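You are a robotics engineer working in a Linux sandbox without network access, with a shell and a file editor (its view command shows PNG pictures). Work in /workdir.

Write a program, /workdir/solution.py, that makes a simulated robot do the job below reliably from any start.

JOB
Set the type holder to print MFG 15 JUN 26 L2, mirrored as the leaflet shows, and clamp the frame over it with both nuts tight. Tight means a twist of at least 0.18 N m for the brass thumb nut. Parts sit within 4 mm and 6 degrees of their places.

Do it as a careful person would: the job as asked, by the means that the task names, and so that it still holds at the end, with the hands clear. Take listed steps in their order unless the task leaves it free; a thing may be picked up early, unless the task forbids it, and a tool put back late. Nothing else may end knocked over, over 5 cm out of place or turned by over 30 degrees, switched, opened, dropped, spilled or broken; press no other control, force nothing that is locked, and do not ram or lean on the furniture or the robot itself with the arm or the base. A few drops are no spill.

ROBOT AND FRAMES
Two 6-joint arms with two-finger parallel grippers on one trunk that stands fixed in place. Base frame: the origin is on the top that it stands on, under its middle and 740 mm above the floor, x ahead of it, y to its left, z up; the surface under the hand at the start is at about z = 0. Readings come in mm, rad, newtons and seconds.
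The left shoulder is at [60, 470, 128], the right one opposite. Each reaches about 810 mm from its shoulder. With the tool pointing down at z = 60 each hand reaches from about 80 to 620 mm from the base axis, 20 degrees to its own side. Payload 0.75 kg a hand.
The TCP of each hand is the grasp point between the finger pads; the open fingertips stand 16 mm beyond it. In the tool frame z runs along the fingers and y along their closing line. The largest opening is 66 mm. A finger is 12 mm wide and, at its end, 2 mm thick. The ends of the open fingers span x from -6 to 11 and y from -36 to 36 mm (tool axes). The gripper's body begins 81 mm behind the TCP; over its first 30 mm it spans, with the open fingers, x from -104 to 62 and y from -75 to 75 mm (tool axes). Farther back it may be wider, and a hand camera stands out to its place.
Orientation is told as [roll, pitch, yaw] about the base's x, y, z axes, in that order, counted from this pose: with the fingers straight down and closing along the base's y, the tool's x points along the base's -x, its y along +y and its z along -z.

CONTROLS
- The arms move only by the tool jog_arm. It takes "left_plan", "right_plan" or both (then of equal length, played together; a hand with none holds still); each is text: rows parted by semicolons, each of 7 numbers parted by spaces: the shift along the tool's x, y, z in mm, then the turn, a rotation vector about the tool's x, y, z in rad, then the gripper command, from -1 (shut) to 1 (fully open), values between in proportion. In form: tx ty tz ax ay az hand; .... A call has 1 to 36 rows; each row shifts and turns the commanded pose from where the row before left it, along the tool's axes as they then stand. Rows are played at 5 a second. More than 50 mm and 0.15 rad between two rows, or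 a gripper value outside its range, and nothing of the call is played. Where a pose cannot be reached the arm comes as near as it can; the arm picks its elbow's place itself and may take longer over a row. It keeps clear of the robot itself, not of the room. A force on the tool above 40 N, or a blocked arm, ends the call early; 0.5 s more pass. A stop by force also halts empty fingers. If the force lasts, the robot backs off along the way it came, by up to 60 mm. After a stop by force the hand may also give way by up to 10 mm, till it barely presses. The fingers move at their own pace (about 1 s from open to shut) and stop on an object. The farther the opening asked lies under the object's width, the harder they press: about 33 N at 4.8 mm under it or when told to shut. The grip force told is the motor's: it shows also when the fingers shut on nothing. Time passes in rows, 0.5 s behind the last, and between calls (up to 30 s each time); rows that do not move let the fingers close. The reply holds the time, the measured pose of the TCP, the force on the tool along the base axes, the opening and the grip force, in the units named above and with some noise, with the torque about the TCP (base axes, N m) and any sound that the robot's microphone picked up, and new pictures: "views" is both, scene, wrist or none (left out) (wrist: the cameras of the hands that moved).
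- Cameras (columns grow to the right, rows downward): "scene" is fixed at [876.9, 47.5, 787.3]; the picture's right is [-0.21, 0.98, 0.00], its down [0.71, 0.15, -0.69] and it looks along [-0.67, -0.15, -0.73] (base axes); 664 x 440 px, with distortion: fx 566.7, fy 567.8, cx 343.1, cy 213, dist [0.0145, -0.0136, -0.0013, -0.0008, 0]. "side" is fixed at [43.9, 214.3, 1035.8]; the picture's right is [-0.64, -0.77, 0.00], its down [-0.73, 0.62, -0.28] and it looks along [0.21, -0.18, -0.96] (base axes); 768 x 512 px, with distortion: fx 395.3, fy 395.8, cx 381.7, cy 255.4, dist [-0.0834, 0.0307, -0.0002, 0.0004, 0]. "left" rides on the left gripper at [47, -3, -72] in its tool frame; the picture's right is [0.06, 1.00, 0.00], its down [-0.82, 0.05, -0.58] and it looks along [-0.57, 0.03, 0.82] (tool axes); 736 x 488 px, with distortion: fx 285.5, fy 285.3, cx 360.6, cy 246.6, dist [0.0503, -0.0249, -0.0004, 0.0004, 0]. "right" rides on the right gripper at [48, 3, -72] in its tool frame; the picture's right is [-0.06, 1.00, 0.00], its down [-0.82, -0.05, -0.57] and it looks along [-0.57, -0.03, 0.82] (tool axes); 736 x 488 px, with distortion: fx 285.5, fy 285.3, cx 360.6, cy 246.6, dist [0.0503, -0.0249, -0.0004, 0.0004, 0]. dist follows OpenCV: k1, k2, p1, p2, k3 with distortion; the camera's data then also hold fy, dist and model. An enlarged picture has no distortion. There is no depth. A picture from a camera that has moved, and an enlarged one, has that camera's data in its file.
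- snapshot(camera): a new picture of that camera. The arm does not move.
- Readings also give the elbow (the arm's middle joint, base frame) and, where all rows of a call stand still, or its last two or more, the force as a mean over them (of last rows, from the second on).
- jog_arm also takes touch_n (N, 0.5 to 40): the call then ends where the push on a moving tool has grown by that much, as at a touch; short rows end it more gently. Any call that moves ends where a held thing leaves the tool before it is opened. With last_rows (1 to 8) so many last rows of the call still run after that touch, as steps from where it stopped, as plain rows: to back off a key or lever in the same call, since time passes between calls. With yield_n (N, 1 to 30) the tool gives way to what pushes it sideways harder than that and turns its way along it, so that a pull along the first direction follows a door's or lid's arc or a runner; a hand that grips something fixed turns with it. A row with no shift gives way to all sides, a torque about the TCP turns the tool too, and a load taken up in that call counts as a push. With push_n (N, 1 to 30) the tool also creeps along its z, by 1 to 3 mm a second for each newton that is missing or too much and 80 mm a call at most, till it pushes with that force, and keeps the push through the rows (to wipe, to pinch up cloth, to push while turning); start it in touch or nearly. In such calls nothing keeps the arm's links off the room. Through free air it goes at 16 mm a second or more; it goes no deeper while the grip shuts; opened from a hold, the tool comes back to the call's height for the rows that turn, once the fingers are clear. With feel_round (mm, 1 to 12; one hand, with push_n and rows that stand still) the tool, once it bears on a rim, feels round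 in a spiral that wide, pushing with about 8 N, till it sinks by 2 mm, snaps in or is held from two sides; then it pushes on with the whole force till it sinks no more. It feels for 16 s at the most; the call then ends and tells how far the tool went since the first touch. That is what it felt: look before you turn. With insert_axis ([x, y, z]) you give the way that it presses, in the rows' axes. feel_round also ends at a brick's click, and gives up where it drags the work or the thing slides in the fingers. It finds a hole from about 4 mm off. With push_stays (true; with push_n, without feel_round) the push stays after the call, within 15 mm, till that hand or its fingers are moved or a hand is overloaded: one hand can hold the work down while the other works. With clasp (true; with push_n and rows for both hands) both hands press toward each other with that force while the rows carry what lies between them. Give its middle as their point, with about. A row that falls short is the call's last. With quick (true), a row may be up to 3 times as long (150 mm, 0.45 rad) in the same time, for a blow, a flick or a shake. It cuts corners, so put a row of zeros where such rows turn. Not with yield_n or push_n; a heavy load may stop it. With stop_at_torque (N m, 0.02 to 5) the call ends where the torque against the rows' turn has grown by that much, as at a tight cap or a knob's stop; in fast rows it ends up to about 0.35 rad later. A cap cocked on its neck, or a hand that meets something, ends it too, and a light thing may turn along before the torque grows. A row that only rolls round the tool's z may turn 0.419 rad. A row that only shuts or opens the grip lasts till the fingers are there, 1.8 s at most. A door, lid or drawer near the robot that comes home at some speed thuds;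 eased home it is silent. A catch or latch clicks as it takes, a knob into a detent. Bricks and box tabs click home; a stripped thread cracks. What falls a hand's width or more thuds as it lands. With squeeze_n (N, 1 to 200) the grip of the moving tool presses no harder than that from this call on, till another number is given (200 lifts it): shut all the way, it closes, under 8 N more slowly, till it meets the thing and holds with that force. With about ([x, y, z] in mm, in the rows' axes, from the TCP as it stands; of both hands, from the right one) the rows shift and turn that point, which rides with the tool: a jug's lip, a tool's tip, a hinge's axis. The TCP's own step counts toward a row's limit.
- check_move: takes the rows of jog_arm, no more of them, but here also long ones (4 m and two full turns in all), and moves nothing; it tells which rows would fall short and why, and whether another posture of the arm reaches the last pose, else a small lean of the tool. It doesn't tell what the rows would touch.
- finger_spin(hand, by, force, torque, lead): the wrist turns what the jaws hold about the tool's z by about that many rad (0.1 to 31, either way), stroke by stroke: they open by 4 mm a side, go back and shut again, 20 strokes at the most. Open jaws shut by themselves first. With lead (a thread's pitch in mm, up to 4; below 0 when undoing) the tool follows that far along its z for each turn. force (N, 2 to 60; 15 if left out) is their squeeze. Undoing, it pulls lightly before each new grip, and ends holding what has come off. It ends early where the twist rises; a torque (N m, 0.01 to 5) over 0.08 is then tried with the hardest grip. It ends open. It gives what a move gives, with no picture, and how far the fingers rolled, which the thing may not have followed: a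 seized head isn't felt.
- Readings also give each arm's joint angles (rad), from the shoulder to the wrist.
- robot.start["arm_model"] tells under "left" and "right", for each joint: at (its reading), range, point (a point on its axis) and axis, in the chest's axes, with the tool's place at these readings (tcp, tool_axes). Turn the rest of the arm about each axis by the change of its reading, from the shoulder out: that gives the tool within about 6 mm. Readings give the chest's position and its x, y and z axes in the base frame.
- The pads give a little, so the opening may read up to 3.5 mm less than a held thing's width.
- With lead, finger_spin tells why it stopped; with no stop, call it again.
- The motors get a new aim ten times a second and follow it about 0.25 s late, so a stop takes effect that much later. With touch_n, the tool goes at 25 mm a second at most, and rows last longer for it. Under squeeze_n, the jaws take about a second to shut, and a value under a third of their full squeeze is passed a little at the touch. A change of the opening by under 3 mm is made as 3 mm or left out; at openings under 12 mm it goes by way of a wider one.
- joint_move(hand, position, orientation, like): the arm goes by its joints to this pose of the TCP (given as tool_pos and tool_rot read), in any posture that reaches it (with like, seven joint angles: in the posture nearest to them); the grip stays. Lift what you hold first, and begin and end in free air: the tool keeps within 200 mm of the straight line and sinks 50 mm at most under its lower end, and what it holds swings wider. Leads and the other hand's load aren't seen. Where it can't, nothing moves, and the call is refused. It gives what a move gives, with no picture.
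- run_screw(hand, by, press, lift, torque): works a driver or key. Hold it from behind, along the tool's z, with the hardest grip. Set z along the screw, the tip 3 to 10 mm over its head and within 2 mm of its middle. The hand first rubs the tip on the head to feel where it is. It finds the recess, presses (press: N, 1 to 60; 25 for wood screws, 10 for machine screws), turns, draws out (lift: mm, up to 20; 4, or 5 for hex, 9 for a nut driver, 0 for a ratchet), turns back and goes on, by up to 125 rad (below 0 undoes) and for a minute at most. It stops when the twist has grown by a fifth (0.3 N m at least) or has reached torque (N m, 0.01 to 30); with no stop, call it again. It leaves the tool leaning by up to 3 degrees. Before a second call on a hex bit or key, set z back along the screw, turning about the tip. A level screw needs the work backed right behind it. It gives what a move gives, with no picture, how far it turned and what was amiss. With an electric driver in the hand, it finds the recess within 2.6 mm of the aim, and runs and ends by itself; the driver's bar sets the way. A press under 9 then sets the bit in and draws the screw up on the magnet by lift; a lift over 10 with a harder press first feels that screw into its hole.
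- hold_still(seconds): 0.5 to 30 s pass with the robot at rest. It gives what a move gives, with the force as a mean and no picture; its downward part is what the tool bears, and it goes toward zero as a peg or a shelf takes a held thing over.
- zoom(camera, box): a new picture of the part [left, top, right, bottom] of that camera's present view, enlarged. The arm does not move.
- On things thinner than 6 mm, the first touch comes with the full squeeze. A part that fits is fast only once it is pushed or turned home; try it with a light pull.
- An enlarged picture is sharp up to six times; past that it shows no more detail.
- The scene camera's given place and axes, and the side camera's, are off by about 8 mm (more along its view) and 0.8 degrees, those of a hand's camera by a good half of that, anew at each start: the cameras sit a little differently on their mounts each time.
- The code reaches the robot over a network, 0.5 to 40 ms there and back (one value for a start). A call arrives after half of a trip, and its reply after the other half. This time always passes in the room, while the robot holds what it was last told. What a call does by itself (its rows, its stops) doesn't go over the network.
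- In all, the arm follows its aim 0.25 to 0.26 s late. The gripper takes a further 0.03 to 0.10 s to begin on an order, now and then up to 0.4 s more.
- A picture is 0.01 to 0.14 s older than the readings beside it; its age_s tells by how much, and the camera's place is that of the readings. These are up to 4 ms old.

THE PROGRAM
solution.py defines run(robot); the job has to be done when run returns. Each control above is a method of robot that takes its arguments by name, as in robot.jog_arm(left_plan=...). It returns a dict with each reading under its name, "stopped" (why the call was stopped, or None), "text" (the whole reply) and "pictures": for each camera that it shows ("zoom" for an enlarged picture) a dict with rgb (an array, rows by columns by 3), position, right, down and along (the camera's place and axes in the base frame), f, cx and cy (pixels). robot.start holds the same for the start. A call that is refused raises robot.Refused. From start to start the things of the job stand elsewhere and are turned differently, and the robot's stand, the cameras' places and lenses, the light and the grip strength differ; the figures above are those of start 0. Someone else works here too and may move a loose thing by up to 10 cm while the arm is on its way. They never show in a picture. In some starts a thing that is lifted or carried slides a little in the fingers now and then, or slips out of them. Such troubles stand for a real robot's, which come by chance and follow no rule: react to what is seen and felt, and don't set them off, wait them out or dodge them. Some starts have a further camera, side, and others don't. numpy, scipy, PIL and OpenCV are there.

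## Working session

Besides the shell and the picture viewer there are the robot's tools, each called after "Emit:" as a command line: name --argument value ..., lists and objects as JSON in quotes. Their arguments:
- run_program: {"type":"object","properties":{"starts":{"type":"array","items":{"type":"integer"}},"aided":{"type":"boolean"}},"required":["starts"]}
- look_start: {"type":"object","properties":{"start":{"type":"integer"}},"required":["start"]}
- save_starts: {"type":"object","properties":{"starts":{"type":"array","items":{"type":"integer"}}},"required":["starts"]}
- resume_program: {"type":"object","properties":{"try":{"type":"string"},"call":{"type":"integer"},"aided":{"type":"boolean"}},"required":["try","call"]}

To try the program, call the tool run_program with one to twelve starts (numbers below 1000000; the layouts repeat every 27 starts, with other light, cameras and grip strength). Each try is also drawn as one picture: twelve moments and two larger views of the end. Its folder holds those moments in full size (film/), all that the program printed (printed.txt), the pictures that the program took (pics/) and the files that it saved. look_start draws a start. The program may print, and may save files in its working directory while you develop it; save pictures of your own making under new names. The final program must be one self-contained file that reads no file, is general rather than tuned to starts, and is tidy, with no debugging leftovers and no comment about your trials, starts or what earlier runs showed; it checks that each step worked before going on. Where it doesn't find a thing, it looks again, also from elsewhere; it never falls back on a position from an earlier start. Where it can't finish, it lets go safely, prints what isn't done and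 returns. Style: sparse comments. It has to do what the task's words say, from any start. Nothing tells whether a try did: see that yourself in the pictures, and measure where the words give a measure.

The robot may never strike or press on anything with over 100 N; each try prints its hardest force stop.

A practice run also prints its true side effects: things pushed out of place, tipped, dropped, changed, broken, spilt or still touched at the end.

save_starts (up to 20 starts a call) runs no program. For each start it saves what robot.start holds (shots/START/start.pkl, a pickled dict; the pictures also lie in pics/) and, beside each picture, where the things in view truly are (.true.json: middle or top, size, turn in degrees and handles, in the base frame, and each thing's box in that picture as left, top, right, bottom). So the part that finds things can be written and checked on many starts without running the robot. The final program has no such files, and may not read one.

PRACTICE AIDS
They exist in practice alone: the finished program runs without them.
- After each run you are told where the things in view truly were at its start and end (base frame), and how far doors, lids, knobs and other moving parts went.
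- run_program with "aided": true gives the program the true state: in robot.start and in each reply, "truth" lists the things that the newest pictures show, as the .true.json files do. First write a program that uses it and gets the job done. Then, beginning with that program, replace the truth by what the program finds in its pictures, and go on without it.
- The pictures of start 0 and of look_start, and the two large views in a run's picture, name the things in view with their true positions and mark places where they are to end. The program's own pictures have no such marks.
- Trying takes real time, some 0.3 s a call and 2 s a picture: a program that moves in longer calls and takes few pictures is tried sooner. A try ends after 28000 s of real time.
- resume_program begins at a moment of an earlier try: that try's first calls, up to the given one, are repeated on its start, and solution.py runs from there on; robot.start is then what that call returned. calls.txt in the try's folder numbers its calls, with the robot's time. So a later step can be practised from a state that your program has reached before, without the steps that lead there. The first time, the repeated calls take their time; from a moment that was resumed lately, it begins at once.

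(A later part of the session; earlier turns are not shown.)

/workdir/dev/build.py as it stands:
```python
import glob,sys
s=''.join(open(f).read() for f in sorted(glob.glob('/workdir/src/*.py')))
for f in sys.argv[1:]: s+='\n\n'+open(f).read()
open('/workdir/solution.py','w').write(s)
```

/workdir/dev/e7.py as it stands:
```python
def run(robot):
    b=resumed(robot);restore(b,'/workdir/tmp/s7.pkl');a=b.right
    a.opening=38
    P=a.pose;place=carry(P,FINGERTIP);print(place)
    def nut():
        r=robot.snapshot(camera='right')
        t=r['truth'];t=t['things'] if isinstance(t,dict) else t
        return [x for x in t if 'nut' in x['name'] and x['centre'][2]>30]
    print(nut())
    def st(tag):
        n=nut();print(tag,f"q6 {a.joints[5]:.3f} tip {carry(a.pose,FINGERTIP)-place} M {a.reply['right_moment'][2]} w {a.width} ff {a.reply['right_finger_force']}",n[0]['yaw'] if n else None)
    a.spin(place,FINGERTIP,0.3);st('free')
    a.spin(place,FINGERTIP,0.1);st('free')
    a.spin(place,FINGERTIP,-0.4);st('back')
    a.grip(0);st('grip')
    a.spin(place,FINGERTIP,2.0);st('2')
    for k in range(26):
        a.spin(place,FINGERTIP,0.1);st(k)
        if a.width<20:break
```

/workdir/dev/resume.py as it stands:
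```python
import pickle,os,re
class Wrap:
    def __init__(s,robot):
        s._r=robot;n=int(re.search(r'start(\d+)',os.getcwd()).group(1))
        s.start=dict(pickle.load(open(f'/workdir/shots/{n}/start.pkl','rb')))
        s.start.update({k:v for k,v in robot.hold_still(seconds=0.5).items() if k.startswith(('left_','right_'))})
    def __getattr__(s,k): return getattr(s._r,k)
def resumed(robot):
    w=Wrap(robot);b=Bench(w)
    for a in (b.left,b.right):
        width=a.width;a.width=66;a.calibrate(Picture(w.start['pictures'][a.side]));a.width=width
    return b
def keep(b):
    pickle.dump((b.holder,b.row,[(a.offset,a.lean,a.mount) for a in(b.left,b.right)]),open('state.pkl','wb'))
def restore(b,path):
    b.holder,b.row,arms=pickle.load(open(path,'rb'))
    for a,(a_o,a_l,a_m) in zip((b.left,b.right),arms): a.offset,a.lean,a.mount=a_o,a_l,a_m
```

Emit:
resume_program --try "027_start7" --call 400 --aided true

```text
start 7: the program ran to its end; ended at 620 s after 14 calls; force stops 0; side effects: wj type nut2 is still touched; picture: runs/028_start7/film.png
truly, at the start (base frame, mm): mfg type middle [176.0, 286.0, 19.0], turned -57.0 degrees; figure one type middle [115.0, 176.0, 19.0], turned -57.0 degrees; figure five type middle [193.0, 158.0, 19.0], turned -57.0 degrees; june type middle [97.0, 303.0, 19.0], turned -57.0 degrees; figure two type middle [51.0, 273.0, 19.0], turned -57.0 degrees; figure six type middle [240.0, 189.0, 19.0], turned -57.0 degrees; letter l type middle [129.0, 255.0, 19.0], turned -57.0 degrees; figure two type middle [208.0, 238.0, 19.0], turned -57.0 degrees; clamp frame middle [262.0, -355.0, 17.0], turned -90.0 degrees; brass thumb nut middle [127.0, -199.0, 6.0], turned 169.0 degrees; brass thumb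 nut middle [38.0, -216.0, 6.0], turned 31.0 degrees; leaflet middle [513.0, -34.0, 133.0], turned -81.0 degrees; exp type middle [147.0, 127.0, 19.0], turned -57.0 degrees; july type middle [161.0, 207.0, 19.0], turned -57.0 degrees; figure three type middle [144.0, 334.0, 19.0], turned -57.0 degrees; type case middle [145.0, 231.0, 6.0], turned -57.0 degrees
truly, at the end (base frame, mm): mfg type middle [235.0, -111.0, 39.0], turned -90.0 degrees; figure one type middle [235.0, -86.0, 39.0], turned -90.0 degrees; figure five type middle [235.0, -72.0, 39.0], turned -90.0 degrees; june type middle [235.0, -47.0, 39.0], turned -90.0 degrees; figure two type middle [235.0, 20.0, 39.0], turned -90.0 degrees; figure six type middle [235.0, -8.0, 39.0], turned -90.0 degrees; letter l type middle [235.0, 6.0, 39.0], turned -90.0 degrees; figure two type middle [235.0, -22.0, 39.0], turned -90.0 degrees; clamp frame middle [235.0, -50.0, 39.0], turned -90.0 degrees; brass thumb nut middle [127.0, -199.0, 6.0], turned 169.0 degrees; brass thumb nut middle [235.0, -162.0, 47.0], turned 117.0 degrees; frame rest middle [262.0, -355.0, 7.0], turned -90.0 degrees; figure three type middle [144.0, 334.0, 19.0], turned -57.0 degrees; july type middle [161.0, 207.0, 19.0], turned -57.0 degrees; type case middle [145.0, 231.0, 6.0], turned -57.0 degrees; leaflet middle [513.0, -34.0, 133.0], turned -81.0 degrees
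[ 230.4 -167.5   46.3]
[{'name': 'brass thumb nut', 'centre': [235.0, -162.0, 47.0], 'size': [26.0, 26.0, 11.0], 'yaw': 117.0, 'tilt': 0, 'foot_top_z': [41.0, 52.0]}]
free q6 -1.930 tip [ 1.2 -1.5 -0. ] M 0.13 w 37.6 ff 0.0 117.0
free q6 -1.829 tip [ 1.8 -0.9 -0.1] M 0.12 w 37.6 ff 0.0 117.0
back q6 -2.225 tip [ 0.2 -2.6  0.9] M -0.08 w 37.6 ff 0.0 117.0
grip q6 -2.225 tip [-1.  -0.7  1.2] M -0.03 w 24.3 ff 20.4 117.0
619 spin<run SLIP [ 232. -156.   68.]
2 q6 -0.340 tip [0.7 8.  5.6] M -0.03 w 0.0 ff 16.6 117.0
0 q6 -0.246 tip [1.3 7.4 5.8] M 0.05 w 0.0 ff 16.0 117.0
```

```bash
cd /workdir; sed -i "s/    a.spin(place,FINGERTIP,2.0);st('2')//; s/for k in range(26):/for k in range(34):/; s/a.spin(place,FINGERTIP,0.1);st(k)/a.spin(place,FINGERTIP,0.125,rest=2);st(k)/; /^    print(nut())/d; /st('free')/d; /st('back')/d" dev/e7.py; python3 dev/build.py dev/resume.py dev/e7.py dev/debug.py; awk '$2>570 && $2<600' runs/027_start7/calls.txt; grep -h "run_down" runs/027_start7/log.txt | head -34 | awk '{printf "%s:%s ", $1,$NF}'
```

```text
394 577.4 s jog_arm
395 578.5 s jog_arm
396 586.3 s jog_arm
397 587.6 s jog_arm
398 598.9 s jog_arm
424:w37.6 433:w37.6 434:w24.7 447:w24.3 448:w38.4 456:w38.4 457:w38.4 458:w24.7 470:w24.7 471:w37.6 479:w37.6 480:w24.7 493:w24.3 495:w38.4 503:w38.4 504:w38.4 505:w24.7 518:w24.7 519:w37.6 527:w37.6 528:w37.6 529:w24.7 537:w24.7 538:w37.6 546:w37.6 547:w24.3 558:w24.3 560:w38.4 567:w38.4 568:w24.7 577:w24.7 578:w37.6 586:w37.6 588:w24.3 
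```

Emit:
resume_program --try "027_start7" --call 396 --aided true

```text
start 7: the program ran to its end; ended at 627 s after 71 calls; force stops 0; side effects: wj type nut2 is still touched; picture: runs/029_start7/film.png
truly, at the start (base frame, mm): mfg type middle [176.0, 286.0, 19.0], turned -57.0 degrees; figure one type middle [115.0, 176.0, 19.0], turned -57.0 degrees; figure five type middle [193.0, 158.0, 19.0], turned -57.0 degrees; june type middle [97.0, 303.0, 19.0], turned -57.0 degrees; figure two type middle [51.0, 273.0, 19.0], turned -57.0 degrees; figure six type middle [240.0, 189.0, 19.0], turned -57.0 degrees; letter l type middle [129.0, 255.0, 19.0], turned -57.0 degrees; figure two type middle [208.0, 238.0, 19.0], turned -57.0 degrees; clamp frame middle [262.0, -355.0, 17.0], turned -90.0 degrees; brass thumb nut middle [127.0, -199.0, 6.0], turned 169.0 degrees; brass thumb nut middle [38.0, -216.0, 6.0], turned 31.0 degrees; leaflet middle [513.0, -34.0, 133.0], turned -81.0 degrees; exp type middle [147.0, 127.0, 19.0], turned -57.0 degrees; july type middle [161.0, 207.0, 19.0], turned -57.0 degrees; figure three type middle [144.0, 334.0, 19.0], turned -57.0 degrees; type case middle [145.0, 231.0, 6.0], turned -57.0 degrees
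truly, at the end (base frame, mm): mfg type middle [235.0, -111.0, 39.0], turned -90.0 degrees; figure one type middle [235.0, -86.0, 39.0], turned -90.0 degrees; figure five type middle [235.0, -72.0, 39.0], turned -90.0 degrees; june type middle [235.0, -47.0, 39.0], turned -90.0 degrees; figure two type middle [235.0, 20.0, 39.0], turned -90.0 degrees; figure six type middle [235.0, -8.0, 39.0], turned -90.0 degrees; letter l type middle [235.0, 6.0, 39.0], turned -90.0 degrees; figure two type middle [235.0, -22.0, 39.0], turned -90.0 degrees; clamp frame middle [235.0, -50.0, 39.0], turned -90.0 degrees; brass thumb nut middle [127.0, -199.0, 6.0], turned 169.0 degrees; brass thumb nut middle [235.0, -162.0, 47.0], turned 117.0 degrees; frame rest middle [262.0, -355.0, 7.0], turned -90.0 degrees; figure three type middle [144.0, 334.0, 19.0], turned -57.0 degrees; july type middle [161.0, 207.0, 19.0], turned -57.0 degrees; type case middle [145.0, 231.0, 6.0], turned -57.0 degrees; leaflet middle [513.0, -34.0, 133.0], turned -81.0 degrees
[ 229.9 -167.4   46.4]
grip q6 -2.244 tip [-0.2 -1.  -0.2] M 0.03 w 24.3 ff 19.9 -124.0
0 q6 -2.101 tip [-0.1 -1.  -0.2] M 0.11 w 24.3 ff 19.9 -131.0
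1 q6 -1.983 tip [-0.2 -1.  -0. ] M 0.19 w 24.3 ff 19.7 -138.0
2 q6 -1.859 tip [-0.2 -1.  -0.1] M 0.2 w 24.3 ff 20.2 -145.0
3 q6 -1.728 tip [-0.1 -1.  -0.1] M 0.12 w 24.3 ff 20.0 -152.0
4 q6 -1.600 tip [-0.  -1.  -0.1] M 0.1 w 24.3 ff 20.2 -160.0
5 q6 -1.484 tip [-0.2 -1.  -0. ] M 0.16 w 24.3 ff 20.2 -166.0
6 q6 -1.358 tip [-0.1 -1.1 -0. ] M 0.23 w 24.3 ff 20.0 -173.0
7 q6 -1.225 tip [-0.3 -1.  -0.1] M 0.14 w 24.3 ff 20.3 179.0
8 q6 -1.108 tip [-0.3 -1.  -0.1] M 0.16 w 24.3 ff 20.5 172.0
9 q6 -0.984 tip [-0.4 -1.3 -0.1] M 0.19 w 24.3 ff 19.7 165.0
10 q6 -0.857 tip [-0.4 -1.3 -0.1] M 0.14 w 24.3 ff 20.3 158.0
11 q6 -0.735 tip [-0.3 -1.2 -0.1] M 0.15 w 24.3 ff 20.0 151.0
12 q6 -0.604 tip [-0.4 -1.1 -0.1] M 0.16 w 24.3 ff 19.7 143.0
13 q6 -0.480 tip [-0.4 -1.2 -0.2] M 0.13 w 24.3 ff 20.2 136.0
14 q6 -0.368 tip [-0.5 -1.1 -0.2] M 0.24 w 24.3 ff 20.1 130.0
15 q6 -0.241 tip [-0.4 -1.2 -0.5] M 0.26 w 24.3 ff 19.8 123.0
16 q6 -0.124 tip [-0.9 -1.7 -0.3] M 0.38 w 24.3 ff 20.0 119.0
17 q6 -0.005 tip [-1.3 -2.  -0.3] M 0.34 w 24.7 ff 20.5 118.0
18 q6 0.129 tip [-1.5 -2.1  0. ] M 0.14 w 24.7 ff 19.9 118.0
19 q6 0.253 tip [-1.7 -2.   0. ] M 0.04 w 24.3 ff 19.9 118.0
20 q6 0.377 tip [-1.4 -1.6 -0.1] M 0.22 w 24.3 ff 20.4 118.0
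21 q6 0.499 tip [-1.1 -1.4 -0.2] M 0.26 w 24.7 ff 20.0 118.0
22 q6 0.628 tip [-2.  -1.5 -0.2] M 0.13 w 24.7 ff 20.1 118.0
23 q6 0.754 tip [-2.2 -1.3 -0.1] M 0.11 w 24.3 ff 19.6 118.0
24 q6 0.866 tip [-1.8 -1.1  0. ] M 0.23 w 24.3 ff 19.8 118.0
25 q6 0.995 tip [-1.8 -0.8  0.1] M 0.29 w 24.3 ff 19.7 117.0
26 q6 1.117 tip [-0.9 -0.9  0.2] M 0.29 w 24.7 ff 20.4 117.0
27 q6 1.250 tip [-1.3 -0.9  0.3] M 0.2 w 24.7 ff 19.8 117.0
28 q6 1.368 tip [-1.4 -0.5  0.5] M 0.25 w 24.3 ff 19.5 117.0
29 q6 1.491 tip [-0.2 -0.9  0.5] M 0.3 w 24.3 ff 20.4 117.0
30 q6 1.614 tip [-0.8 -0.7  0.3] M 0.26 w 24.7 ff 19.9 117.0
31 q6 1.742 tip [-0.6 -0.9  0.4] M 0.2 w 24.7 ff 20.4 117.0
32 q6 1.868 tip [-0.5 -1.   0.4] M 0.17 w 24.3 ff 19.9 117.0
33 q6 1.991 tip [ 0.5 -2.2  0.5] M 0.29 w 24.3 ff 19.9 117.0
```

```bash
cd /workdir; grep -il "crack\|thud\|sound" runs/*/log.txt; sed -n '/## fit_frame/,/read_line.*s0.[0-3]/p' runs/027_start19/log.txt | grep -v "find_bar\|read_line" | sed -e 's/; the commanded pose.*M\[/ M[/; s/ stopped in row.*//2' | cut -c1-175 | sed -n 8,52p; sed -n 12,22p runs/027_start26/log.txt | cut -c1-150; ls runs/027_start26/pics | grep png | head -20 | tr '\n' ' '
```

```text
338 r settle<pick at[ 328.1 -349.7   49.5] miss[ 1.4  1.3 -0.5][ 0.4  0.1 -0.1] F[1.7 2.1 3.4] w66.0 
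   fit90 pick<fit_frame s0.97 n256 d[ 0.4 -0.   0.4][-0.2  0.2 -0.2] e[0.5 0.  0.2] H:[303.8  95.3 -19.1] [-0.2  0.2  6.8]
339 r settle<take at[ 326.2 -350.8   33.7] miss[-0.6  0.6 -0.7][0.  0.2 0.1] F[0.  1.6 3.4] w66.0 
340 r settle<take at[ 327.  -352.4   24.7] miss[ 0.2 -1.  -0.7][-0.1 -0.   0.2] F[0.7 0.5 3.3] w66.0 
342 r take<pick at[ 326.1 -353.    24.8] miss[-0.7 -1.6 -0.6][-0.2  0.1  0.3] F[3.9 1.4 5.1] w39.2 
344 r take<pick at[ 325.6 -354.    38.2] miss[-1.2 -2.6 -1.2][-0.3  0.1  0.5] F[-0.6  0.3 -6.5] w39.2 
   fit91 check_held<check_held s0.97 n248 d[-0.2 -0.5  0.2][ 0.   0.2 -0.1] e[0.5 0.  0.2] H:[305.3  93.4  -5.4] [-0.4  0.2  7. ]
   held [2.5 0.5 7.7] [ 0.  -0.2  0.1]
350 r travel<lay at[184.5 -47.9 102.4] miss[ 0.5  0.1 -1.2][-0.6 -0.8 -0.6] F[0.2 1.4 3.1] w39.2 
   fit92 check_held<check_held s0.81 n207 d[-0.3  0.3 -4.3][-0.1  0.3  0.1] e[0.5 0.  0.2] H:[ -0.3 -49.1  54.5] [ 0.7 -0.2 -0.4]
   held [ 2.2  0.2 12. ] [-0.1 -0.3 -0.1]
   fit93 sight_holder<sight s0.92 n390 d[-1.6  4.3  1.6][-0.4 -0.4 -0.1] e[0.2 0.2 0.2] 
352 r settle<lay at[203.2 -51.4  85.3] miss[ 1.5 -1.8  0.4][-0.3 -0.1 -0.2] F[-4.7 -9.4 -1. ] w39.2 
   fit94 sight_holder<sight s0.92 n439 d[-0.3  0.3 -0.4][-0.4  0.  -0.1] e[0.1 0.1 0.1] 
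354 r settle<lay at[227.8 -49.6  79. ] miss[-0.1  0.2 -0.6][0.  0.4 0.4] F[ 2.8  5.6 -2.5] w39.2 
   fit95 check_held<check_held s0.95 n244 d[ 0.3 -0.2  0.4][ 0.4 -0.1 -0.1] e[0.5 0.  0.2] H:[ 1.5 -3.9 31.6] [11.5 -0.   0.3]
   held [ 2.5  0.4 11.6] [0.4 0.1 0.1]
   fit96 sight_holder<sight s0.89 n299 d[ 0.4  0.5 -1.3][-0.2 -0.2 -0.1] e[0.1 0.1 0.2] 
355 r settle<lay at[229.  -49.6  74. ] miss[ 0.8 -0.1 -0.3][ 0.2 -0.  -0.1] F[0.9 1.5 2.9] w39.2 
357 r lay<<genexpr> at[229.6 -48.3  67.7] miss[1.4 1.2 3.4][ 0.6 -0.2 -0.1] F[-2. -3.  6.] w39.2 
362 r lay<<genexpr> at[234.1 -46.5  65.3] miss[0.1 3.  1.7][ 0.7 -0.   0. ] F[ 3.6  6.9 -3. ] w39.2 
364 r lay<<genexpr> at[233.8 -48.3  62.9] miss[ 0.  0. -0.][0. 0. 0.] F[-0.8 -2.2 -1.6] w15.8 STOP stopped in row 8 (right hand): the held thing left the tool M[0.15, -0.01, 0
367 r lay<<genexpr> at[233.4 -46.8  62.2] miss[-0.6  1.4 12.6][ 0.7 -0.3  0. ] F[ 0.3 -0.5 18.8] w15.8 
372 r lay<<genexpr> at[233.3 -45.8  62.2] miss[-0.7  1.4  8. ][ 0.6 -0.4  0.1] F[ 0.8  2.  14.9] w15.8 
374 r lay<<genexpr> at[233.2 -45.7  62.1] miss[-0.8  2.5 12.5][ 1.  -0.5  0.1] F[-2.2 -5.8 18.2] w15.8 
379 r lay<<genexpr> at[233.4 -45.5  62. ] miss[-0.6  0.2  7.9][ 0.7 -0.3  0.1] F[1.9 6.1 7.4] w15.8 
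381 r lay<<genexpr> at[233.3 -45.7  61.9] miss[-0.7  2.5 12.3][ 1.  -0.4  0.3] F[-1.   0.2 18.6] w15.8 
385 r lay<<genexpr> at[233.4 -46.3  62. ] miss[-0.6  1.9  8.1][ 0.7 -0.3  0.1] F[-1.6 -3.7 13.5] w15.8 
387 r lay<<genexpr> at[233.3 -46.   61.9] miss[-0.7  2.2 12.3][ 0.8 -0.5  0.2] F[-1.7 -5.7 18.3] w15.8 
392 r lay<<genexpr> at[233.2 -47.8  61.9] miss[-0.8  1.9  8. ][ 0.9 -0.4  0.4] F[-2.  -5.1 11.7] w15.8 
394 r lay<<genexpr> at[233.2 -46.3  61.7] miss[-0.8  1.9 12.1][ 0.9 -0.4  0.2] F[-2.3 -4.  18.4] w15.8 
399 r lay<<genexpr> at[232.8 -48.4  61.7] miss[-1.2  2.8  8. ][ 1.1 -0.3  0.4] F[-2.2 -5.9  9.5] w15.8 
401 r lay<<genexpr> at[233.5 -46.6  61.8] miss[-0.5  1.6 12.2][ 0.7 -0.4  0. ] F[-1.8 -4.4 18.8] w15.8 
404 r lay<<genexpr> at[232.8 -48.2  82. ] miss[-1.2  0.  -5.6][-0.4  0.1  0.2] F[ 0.5  1.  -6.2] w15.8 
406 r travel<lay at[184.8 -49.4 107. ] miss[ 0.8 -1.4  3.3][-0.  -0.2  0.2] F[-0.1  2.   1.7] w15.8 
!! the frame isn't in the fingers
!!! the frame isn't in the fingers
407 l free_hands<persist at[245.2 328.6 242.9] miss[-4.8 -1.4  2.9][-1.1 -0.4  0.5] F[ 0.6 -1.2  1.4] w35.9 
412 r travel<put_down at[ 328.6 -349.6   42.2] miss[ 1.8  1.8 -1.3][ 1.1  0.3 -0.8] F[1.4 0.7 2.7] w15.8 
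413 r lower<put_down at[ 329.5 -349.1   41.7] miss[0.9 0.5 4.5][ 0.2 -0.3 -0. ] F[ 0.7 -0.9 13.9] w15.8 
414 r lower<put_down at[ 330.9 -348.8   40.8] miss[2.3 0.8 8.6][ 0.3 -0.9 -0. ] F[-2.5 -2.3 22.6] w16.0 
415 r lower<put_down at[ 329.3 -348.9   41.6] miss[0.7 0.7 1.8][ 0.3 -0.3 -0.1] F[-0.1  0.1 -3.7] w16.0 
417 r put_down<free_hands at[ 329.2 -348.6   41.8] miss[0.6 1.  2. ][ 0.4 -0.2 -0.2] F[ 1.7  0.7 -2.4] w65.8 
418 r rise<put_down at[ 328.6 -350.1   88.7] miss[-0.6 -1.5 -3.1][-0.4  0.2  0. ] F[-0.2 -0.8 -4.7] w65.8 
420 r rise<free_hands at[ 326.9 -351.3  130.1] miss[-1.7 -1.2  0.1][-0.2  0.  -0.1] F[ 0.   0.2 -4.9] w65.8 
16 l travel<overview at[301.1 250.3 219.3] miss[ 1.1  0.3 -0.7][-0.2  0.1  0.1] F[-6.6  3.6 -4.3] w36.0 
20 l travel<pick at[252.6 260.9  98.7] miss[ 0.  -0.2  1.5][-0.3 -0.1 -0.1] F[ 0.1 -1.5  3.4] w36.0 
!! MFG isn't where it was
!!! MFG isn't where it was
21 l rise<free_hands at[252.6 260.8 128.2] miss[ 0.5  1.3 -1.8][ 0.1  0.4 -0.3] F[-0.2 -0.3 -4.4] w36.0 
## step 0
25 l travel<overview at[183.9 268.2 220.4] miss[1.4 1.7 0.4][-0.  -0.4  0.2] F[-1.9  5.1 -4. ] w36.0 
28 l travel<overview at[303.5 258.4 220.1] miss[-0.8 -0.8  0.1][ 0.1 -0.1  0.2] F[-7.2  4.3 -4.3] w36.0 
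32 l travel<pick at[254.7 256.8  99.1] miss[ 0.7 -1.1  1.9][ 0.  -0.1  0. ] F[ 0.2 -1.4  3.8] w36.0 
!! MFG isn't where it was
!!! MFG isn't where it was
000_left.png 000_right.png 000_scene.png 000_side.png 002_right.png 005_scene.png 007_left.png 010_left.png 011_zoom.png 012_zoom.png 013_zoom.png 014_zoom.png 016_left.png 017_zoom.png 018_zoom.png 022_zoom.png 026_left.png 027_zoom.png 028_zoom.png 029_zoom.png 
```

```bash
cd /workdir && wc -l src/*.py dev/*.py && cat src/10_geo.py src/20_pic.py
```

```text
    71 src/10_geo.py
   211 src/20_pic.py
   236 src/30_models.py
   136 src/35_find.py
   276 src/40_arm.py
   196 src/50_bench.py
   186 src/60_sorts.py
   110 src/70_frame.py
   199 src/80_nuts.py
    32 src/90_run.py
     4 dev/build.py
    63 dev/debug.py
    18 dev/e1.py
    22 dev/e2.py
     4 dev/e3.py
    16 dev/e4.py
    18 dev/e5.py
     8 dev/e6.py
    15 dev/e7.py
    15 dev/e8.py
     6 dev/e9.py
    21 dev/f1.py
    12 dev/f2.py
    12 dev/j1.py
    10 dev/k1.py
    23 dev/lib.py
    36 dev/m1.py
    44 dev/m2.py
    35 dev/m3.py
    19 dev/m4.py
    22 dev/m5.py
    58 dev/m6.py
    23 dev/m7.py
    26 dev/map.py
    80 dev/meas.py
     9 dev/n1.py
    17 dev/resume.py
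    20 dev/s1.py
    17 dev/s2.py
    22 dev/s3.py
    29 dev/s4.py
     6 dev/sub.py
    19 dev/t1.py
    15 dev/t2.py
    12 dev/t3.py
    61 dev/x0.py
  2490 total
"""Sets MFG 15 JUN 26 L2 in the type holder, lays the frame over it and tightens both nuts.

Lengths are in mm and angles in rad; a pose is a 4 x 4 matrix. A part's x runs along the
line of type towards its first word, its y away from the label and its z up.
"""
from functools import lru_cache, partial

import cv2
import numpy as np
from scipy.spatial.transform import Rotation

X, Y, Z = np.eye(3)
FINGERS_DOWN = np.diag([-1.0, 1.0, -1.0])
TABLE_LOW, TABLE_SIZE = (-40, -560), (600, 1080)


def rot(vector):
    return cv2.Rodrigues(np.asarray(vector, float))[0]


def rotvec(matrix):
    return Rotation.from_matrix(matrix[:3, :3]).as_rotvec()


def pose(place=(0, 0, 0), turn=np.eye(3)):
    T = np.eye(4)
    T[:3, :3], T[:3, 3] = turn, place
    return T


def flat(x, y, z, yaw):
    return pose((x, y, z), rot(Z * yaw))


def shifted(T, by):
    return pose(T[:3, 3] + by, T[:3, :3])


def inv(T):
    return pose(-T[:3, :3].T @ T[:3, 3], T[:3, :3].T)


def carry(T, points):
    return np.asarray(points, float) @ T[:3, :3].T + T[:3, 3]


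def yaw_of(T):
    return np.arctan2(T[1, 0], T[0, 0])


def wrap(angle, period=2 * np.pi):
    return (angle + period / 2) % period - period / 2


def norm(v):
    return float(np.linalg.norm(v))


def unit(v):
    return v / np.maximum(np.linalg.norm(v, axis=-1, keepdims=True), 1e-9)


def upright(axes):
    u, _, v = np.linalg.svd(np.array(axes, float).T)
    return u @ v


def levelling(up):
    """The smallest turn that brings the direction up onto z."""
    axis = np.cross(up, Z)
    return rot(unit(axis) * np.arctan2(norm(axis), up[2]))


class Picture:
    """An undistorted picture, its camera's pose and a mask of what can be seen in it."""

    def __init__(self, data, camera=None):
        self.K = np.array([[data["f"], 0, data["cx"]], [0, data.get("fy", data["f"]), data["cy"]], [0, 0, 1.0]])
        rgb = np.ascontiguousarray(data["rgb"], np.uint8)
        self.h, self.w = rgb.shape[:2]
        self.free = np.ones((self.h, self.w), np.uint8)
        if data.get("dist") is not None:
            maps = cv2.initUndistortRectifyMap(self.K, np.array(data["dist"], float), None, self.K,
                                               (self.w, self.h), cv2.CV_32FC1)
            rgb = cv2.remap(rgb, *maps, cv2.INTER_CUBIC, borderMode=cv2.BORDER_REPLICATE)
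            self.free = cv2.remap(self.free, *maps, cv2.INTER_NEAREST)
        self.rgb = rgb
        self.soft = cv2.GaussianBlur(rgb.astype(np.float32), (0, 0), 0.8)
        self.told = pose(data["position"], upright([data["right"], data["down"], data["along"]]))
        self.camera = self.told if camera is None else camera
        self._distances = None

    @property
    def eye(self):
        return self.camera[:3, 3]

    def pixels(self, points):
        c = carry(inv(self.camera), points)
        return c[..., :2] / np.maximum(c[..., 2:], 1.0) * np.diag(self.K)[:2] + self.K[:2, 2]

    def on_level(self, pixels, z):
        xy = (np.asarray(pixels, float) - self.K[:2, 2]) / np.diag(self.K)[:2]
        rays = np.concatenate([xy, np.ones_like(xy[..., :1])], -1) @ self.camera[:3, :3].T
        return self.eye + rays * (z - self.eye[2]) / np.minimum(rays[..., 2:], -1e-3)

    def scale(self, point):
        """Pixels to the millimetre at that point."""
        return self.K[0, 0] / max(carry(inv(self.camera), point)[2], 20.0)

    def shows(self, pixels, margin=3, free=None):
        u, v = np.moveaxis(np.rint(np.clip(pixels, -9, 9999)).astype(int), -1, 0)
        inside = (u >= margin) & (v >= margin) & (u < self.w - margin) & (v < self.h - margin)
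        free = self.free if free is None else free
        return inside & (free[np.clip(v, 0, self.h - 1), np.clip(u, 0, self.w - 1)] > 0)

    def without(self, *bodies, grow=3):
        """The mask of what can be seen past these convex bodies, each given by its corners."""
        free = self.free.copy()
        for corners in bodies:
            blank(free, cv2.convexHull(np.clip(self.pixels(corners), -5000, 5000).astype(np.int32)), grow)
        return free

    def sample(self, pixels, image=None):
        p = np.asarray(pixels, np.float32)
        grid = p.reshape(-1, p.shape[-2], 2)
        out = cv2.remap(self.soft if image is None else image, grid, None, cv2.INTER_LINEAR,
                        borderMode=cv2.BORDER_REPLICATE)
        return out.reshape(p.shape[:-1] + out.shape[2:])

    def from_above(self, image, z, scale, hidden=0.0):
        """The image laid on the table's level z; a pixel's column and row are its x and y."""
        x, y = (np.arange(0, size * scale, dtype=np.float32) / scale + low for low, size in zip(TABLE_LOW, TABLE_SIZE))
        M = (self.K @ inv(self.camera)[:3]).astype(np.float32)
        u, v, depth = (m[0] * x + (m[1] * y + m[2] * np.float32(z) + m[3])[:, None] for m in M)
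        depth = np.maximum(depth, np.float32(1e-3))
        maps = np.clip(u / depth, -9, 9999), np.clip(v / depth, -9, 9999)
        seen = cv2.remap(self.free, *maps, cv2.INTER_NEAREST) > 0
        return np.where(seen, cv2.remap(image, *maps, cv2.INTER_LINEAR), np.float32(hidden)), seen

    def tint(self, weights):
        """A weighted sum of red, green and blue, as a share of the brightness."""
        return self.soft @ np.array(weights, np.float32) / (self.soft.max(2) + 30)

    def distances(self):
        """For eight directions, each pixel's distance to an edge that faces that way."""
        if self._distances is None:
            image = cv2.GaussianBlur(self.soft, (0, 0), 0.7)
            gx, gy = cv2.Sobel(image, -1, 1, 0), cv2.Sobel(image, -1, 0, 1)
            best = (gx * gx + gy * gy).argmax(2)[..., None]
            gx, gy = np.take_along_axis(gx, best, 2)[..., 0], np.take_along_axis(gy, best, 2)[..., 0]
            low = float(np.clip(2.5 * np.median(np.hypot(gx, gy)), 10, 24))
            edges = cv2.Canny((gx * 8).astype(np.int16), (gy * 8).astype(np.int16), low * 8, low * 16,
                              L2gradient=True) > 0
            facing = np.arctan2(gy, gx)
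            self._distances = np.stack([
                cv2.distanceTransform((~(edges & (abs(wrap(facing - k * np.pi / 8, np.pi)) < 0.33))).astype(np.uint8),
                                      cv2.DIST_L2, 3) for k in range(8)])
        return self._distances

    def edge_offsets(self, pixels, normals, reach):
        """How far along each normal the likeliest edge lies, and its contrast."""
        steps = np.arange(-reach - 1, reach + 1.01, 0.5)
        line = pixels[:, None] + steps[:, None] * normals[:, None]
        along = (normals[:, ::-1] * [1, -1])[:, None]
        profile = sum(self.sample(line + k * along) for k in (-1.5, 0, 1.5)) / 3
        slope = np.linalg.norm(profile[:, 2:] - profile[:, :-2], axis=2)
        before, here, after, steps = slope[:, :-2], slope[:, 1:-1], slope[:, 2:], steps[2:-2]
        peaks = np.where((here >= before) & (here > after), here, 0)
        pick = np.arange(len(pixels)), (np.sqrt(peaks) * np.exp(-(steps / reach) ** 2)).argmax(1)
        curve = np.minimum(before[pick] - 2 * here[pick] + after[pick], -1e-6)
        return steps[pick[1]] + np.clip(0.25 * (before[pick] - after[pick]) / curve, -0.5, 0.5), peaks[pick]


def blank(mask, outline, grow):
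    outline = np.asarray(outline, np.int32).reshape(-1, 1, 2)
    cv2.fillPoly(mask, [outline], 0)
    cv2.polylines(mask, [outline], True, 0, 2 * grow + 1)


class Fit:
    """Fits a part's pose to the edges in a picture.

    model(eye) gives the part's visible edges for an eye in the part's frame. The pose may
    differ from the guess by about spread: shifts and turns in the part's axes, about pivot.
    """

    def __init__(self, picture, model, guess, spread, pivot=(0, 0, 0), free=None):
        self.picture, self.model, self.spread = picture, model, np.array(spread, float)
        self.free = picture.free if free is None else free
        self.pivot, self.guess = np.array(pivot, float), guess
        self.rng = np.random.default_rng(0)
        self.pose, self.change, self.error, self.score, self.count = guess, np.zeros(6), self.spread, 0.0, 0

    def moved(self, change):
        return self.guess @ pose(self.pivot + change[:3], rot(change[3:])) @ pose(-self.pivot)

    def points(self, change, most, visible=True):
        T, picture = self.moved(change), self.picture
        edges = np.array(self.model(carry(inv(T), picture.eye)), float)
        ends = picture.pixels(carry(T, edges))
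        counts = np.clip(np.linalg.norm(ends[:, 1] - ends[:, 0], axis=1) / 4, 1, 80).astype(int)
        which = np.repeat(np.arange(len(edges)), counts)
        share = np.concatenate([(np.arange(n) + 1) / (n + 1) for n in counts])[:, None]
        along = edges[which, 1] - edges[which, 0]
        points = edges[which, 0] + share * along
        pixels = picture.pixels(carry(T, points))
        tangents = unit(picture.pixels(carry(T, points + 0.01 * unit(along))) - pixels)
        keep = np.flatnonzero(picture.shows(pixels, 4, self.free) | (not visible))
        if len(keep) > most:
            weight = np.cumsum(counts[which[keep]] ** -0.5)
            keep = keep[np.unique(np.searchsorted(weight, (np.arange(most) + 0.5) / most * weight[-1]))]
        return points[keep], pixels[keep], tangents[keep, ::-1] * [1, -1]

    def projected(self, points, changes):
        M = self.picture.K @ inv(self.picture.camera)[:3] @ self.guess
        turns = M[:, :3] @ Rotation.from_rotvec(changes[:, 3:]).as_matrix()
        shifts = (self.pivot + changes[:, :3]) @ M[:, :3].T + M[:, 3]
        c = (points - self.pivot).astype(np.float32) @ turns.transpose(0, 2, 1).astype(np.float32)
        c += shifts[:, None].astype(np.float32)
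        return c[..., :2] / np.maximum(c[..., 2:], 1.0)

    def misfit(self, points, normals, changes, cap):
        picture = self.picture
        pixels = self.projected(points, changes)
        u = np.clip(pixels[..., 0] + 0.5, 0, picture.w - 1).astype(int)
        v = np.clip(pixels[..., 1] + 0.5, 0, picture.h - 1).astype(int)
        facing = np.rint(np.arctan2(normals[:, 1], normals[:, 0]) * 8 / np.pi).astype(int) % 8
        cost = np.minimum(picture.distances()[facing, v, u] / cap, 1)
        hidden = (self.free[v, u] == 0) | (u % (picture.w - 1) == 0) | (v % (picture.h - 1) == 0)
        return np.where(hidden, 0.7, cost).mean(1) + 0.002 * ((changes / self.spread) ** 2).sum(1)

    def search(self, starts=5):
        """Tries a grid of shifts and yaws, follows up the best and refines the winner."""
        points, _, normals = self.points(np.zeros(6), 110)
        if len(points) < 8:
            return self
        probe = self.projected(points, np.vstack([np.zeros(6), np.diag(self.spread) * 0.01]))
        travel = np.linalg.norm(probe[1:] - probe[0], axis=2).mean(1) * 100 + 1e-3
        gridded = [0, 1, 5]
        cap = max(3.0, (np.prod(np.maximum(4 * travel[gridded], 4)) / 6000) ** (1 / 3))
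        sides = [np.linspace(-2, 2, 2 * int(2 * travel[k] / cap + 0.5) + 1) * self.spread[k] * (4 * travel[k] >= cap)
                 for k in gridded]
        grid = np.zeros((int(np.prod([len(s) for s in sides])), 6))
        grid[:, gridded] = np.stack(np.meshgrid(*sides), -1).reshape(-1, 3)
        cost = self.misfit(points, normals, grid, 1.5 * cap)
        step = self.spread * np.minimum(cap / travel, 1)
        found = []
        for _ in range(starts):
            if np.isfinite(cost.min()):
                start = grid[cost.argmin()]
                found.append(self.descend(points, normals, start, step, cap))
                cost[(abs(grid - start) / step).max(1) < 1.7] = np.inf
        return self.refine(min(found, key=lambda f: f[0])[1])

    def descend(self, points, normals, change, step, cap):
        cover = np.diag(step * [1, 1, 1.5, 1.5, 1.5, 1]) ** 2
        for limit in np.geomspace(1.5 * cap, 2.5, 7):
            cloud = np.vstack([change, self.rng.multivariate_normal(change, cover, 250, method="cholesky")])
            cost = self.misfit(points, normals, cloud, limit)
            best = cloud[np.argsort(cost)[:25]]
            change, cover = (best[0] + best.mean(0)) / 2, 1.3 * np.cov(best.T) + 0.1 * cover
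        return cost.min(), change

    def refine(self, change=np.zeros(6), reaches=(4, 3, 2, 2)):
        for reach in reaches:
            points, pixels, normals = self.points(change, 500)
            if len(points) < 8:
                return self
            offsets, contrast = self.picture.edge_offsets(pixels, normals, reach)
            nudges = np.diag([0.1, 0.1, 0.1, 0.002, 0.002, 0.002])
            moves = self.projected(points, change + nudges) - self.projected(points, change - nudges)
            J = (moves * normals).sum(2).T / (2 * np.diag(nudges))
            step, prior = np.zeros(6), np.diag(self.spread ** -2.0)
            for width in (reach / 2, reach / 3, reach / 4, reach / 5):
                weights = np.clip(contrast / 4 - 0.5, 0, 1) / (1 + ((offsets - J @ step) / width) ** 2) ** 2
                H = J.T @ (J * weights[:, None]) + prior
                step = np.linalg.solve(H, J.T @ (weights * offsets) - prior @ change)
            change = change + step
        agree = (abs(offsets - J @ step) < 0.9) & (contrast > 2.5)
        self.change, self.pose, self.error = change, self.moved(change), np.sqrt(np.diag(np.linalg.inv(H)))
        self.score, self.count = float(agree.mean()), int(agree.sum())
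        return self
```

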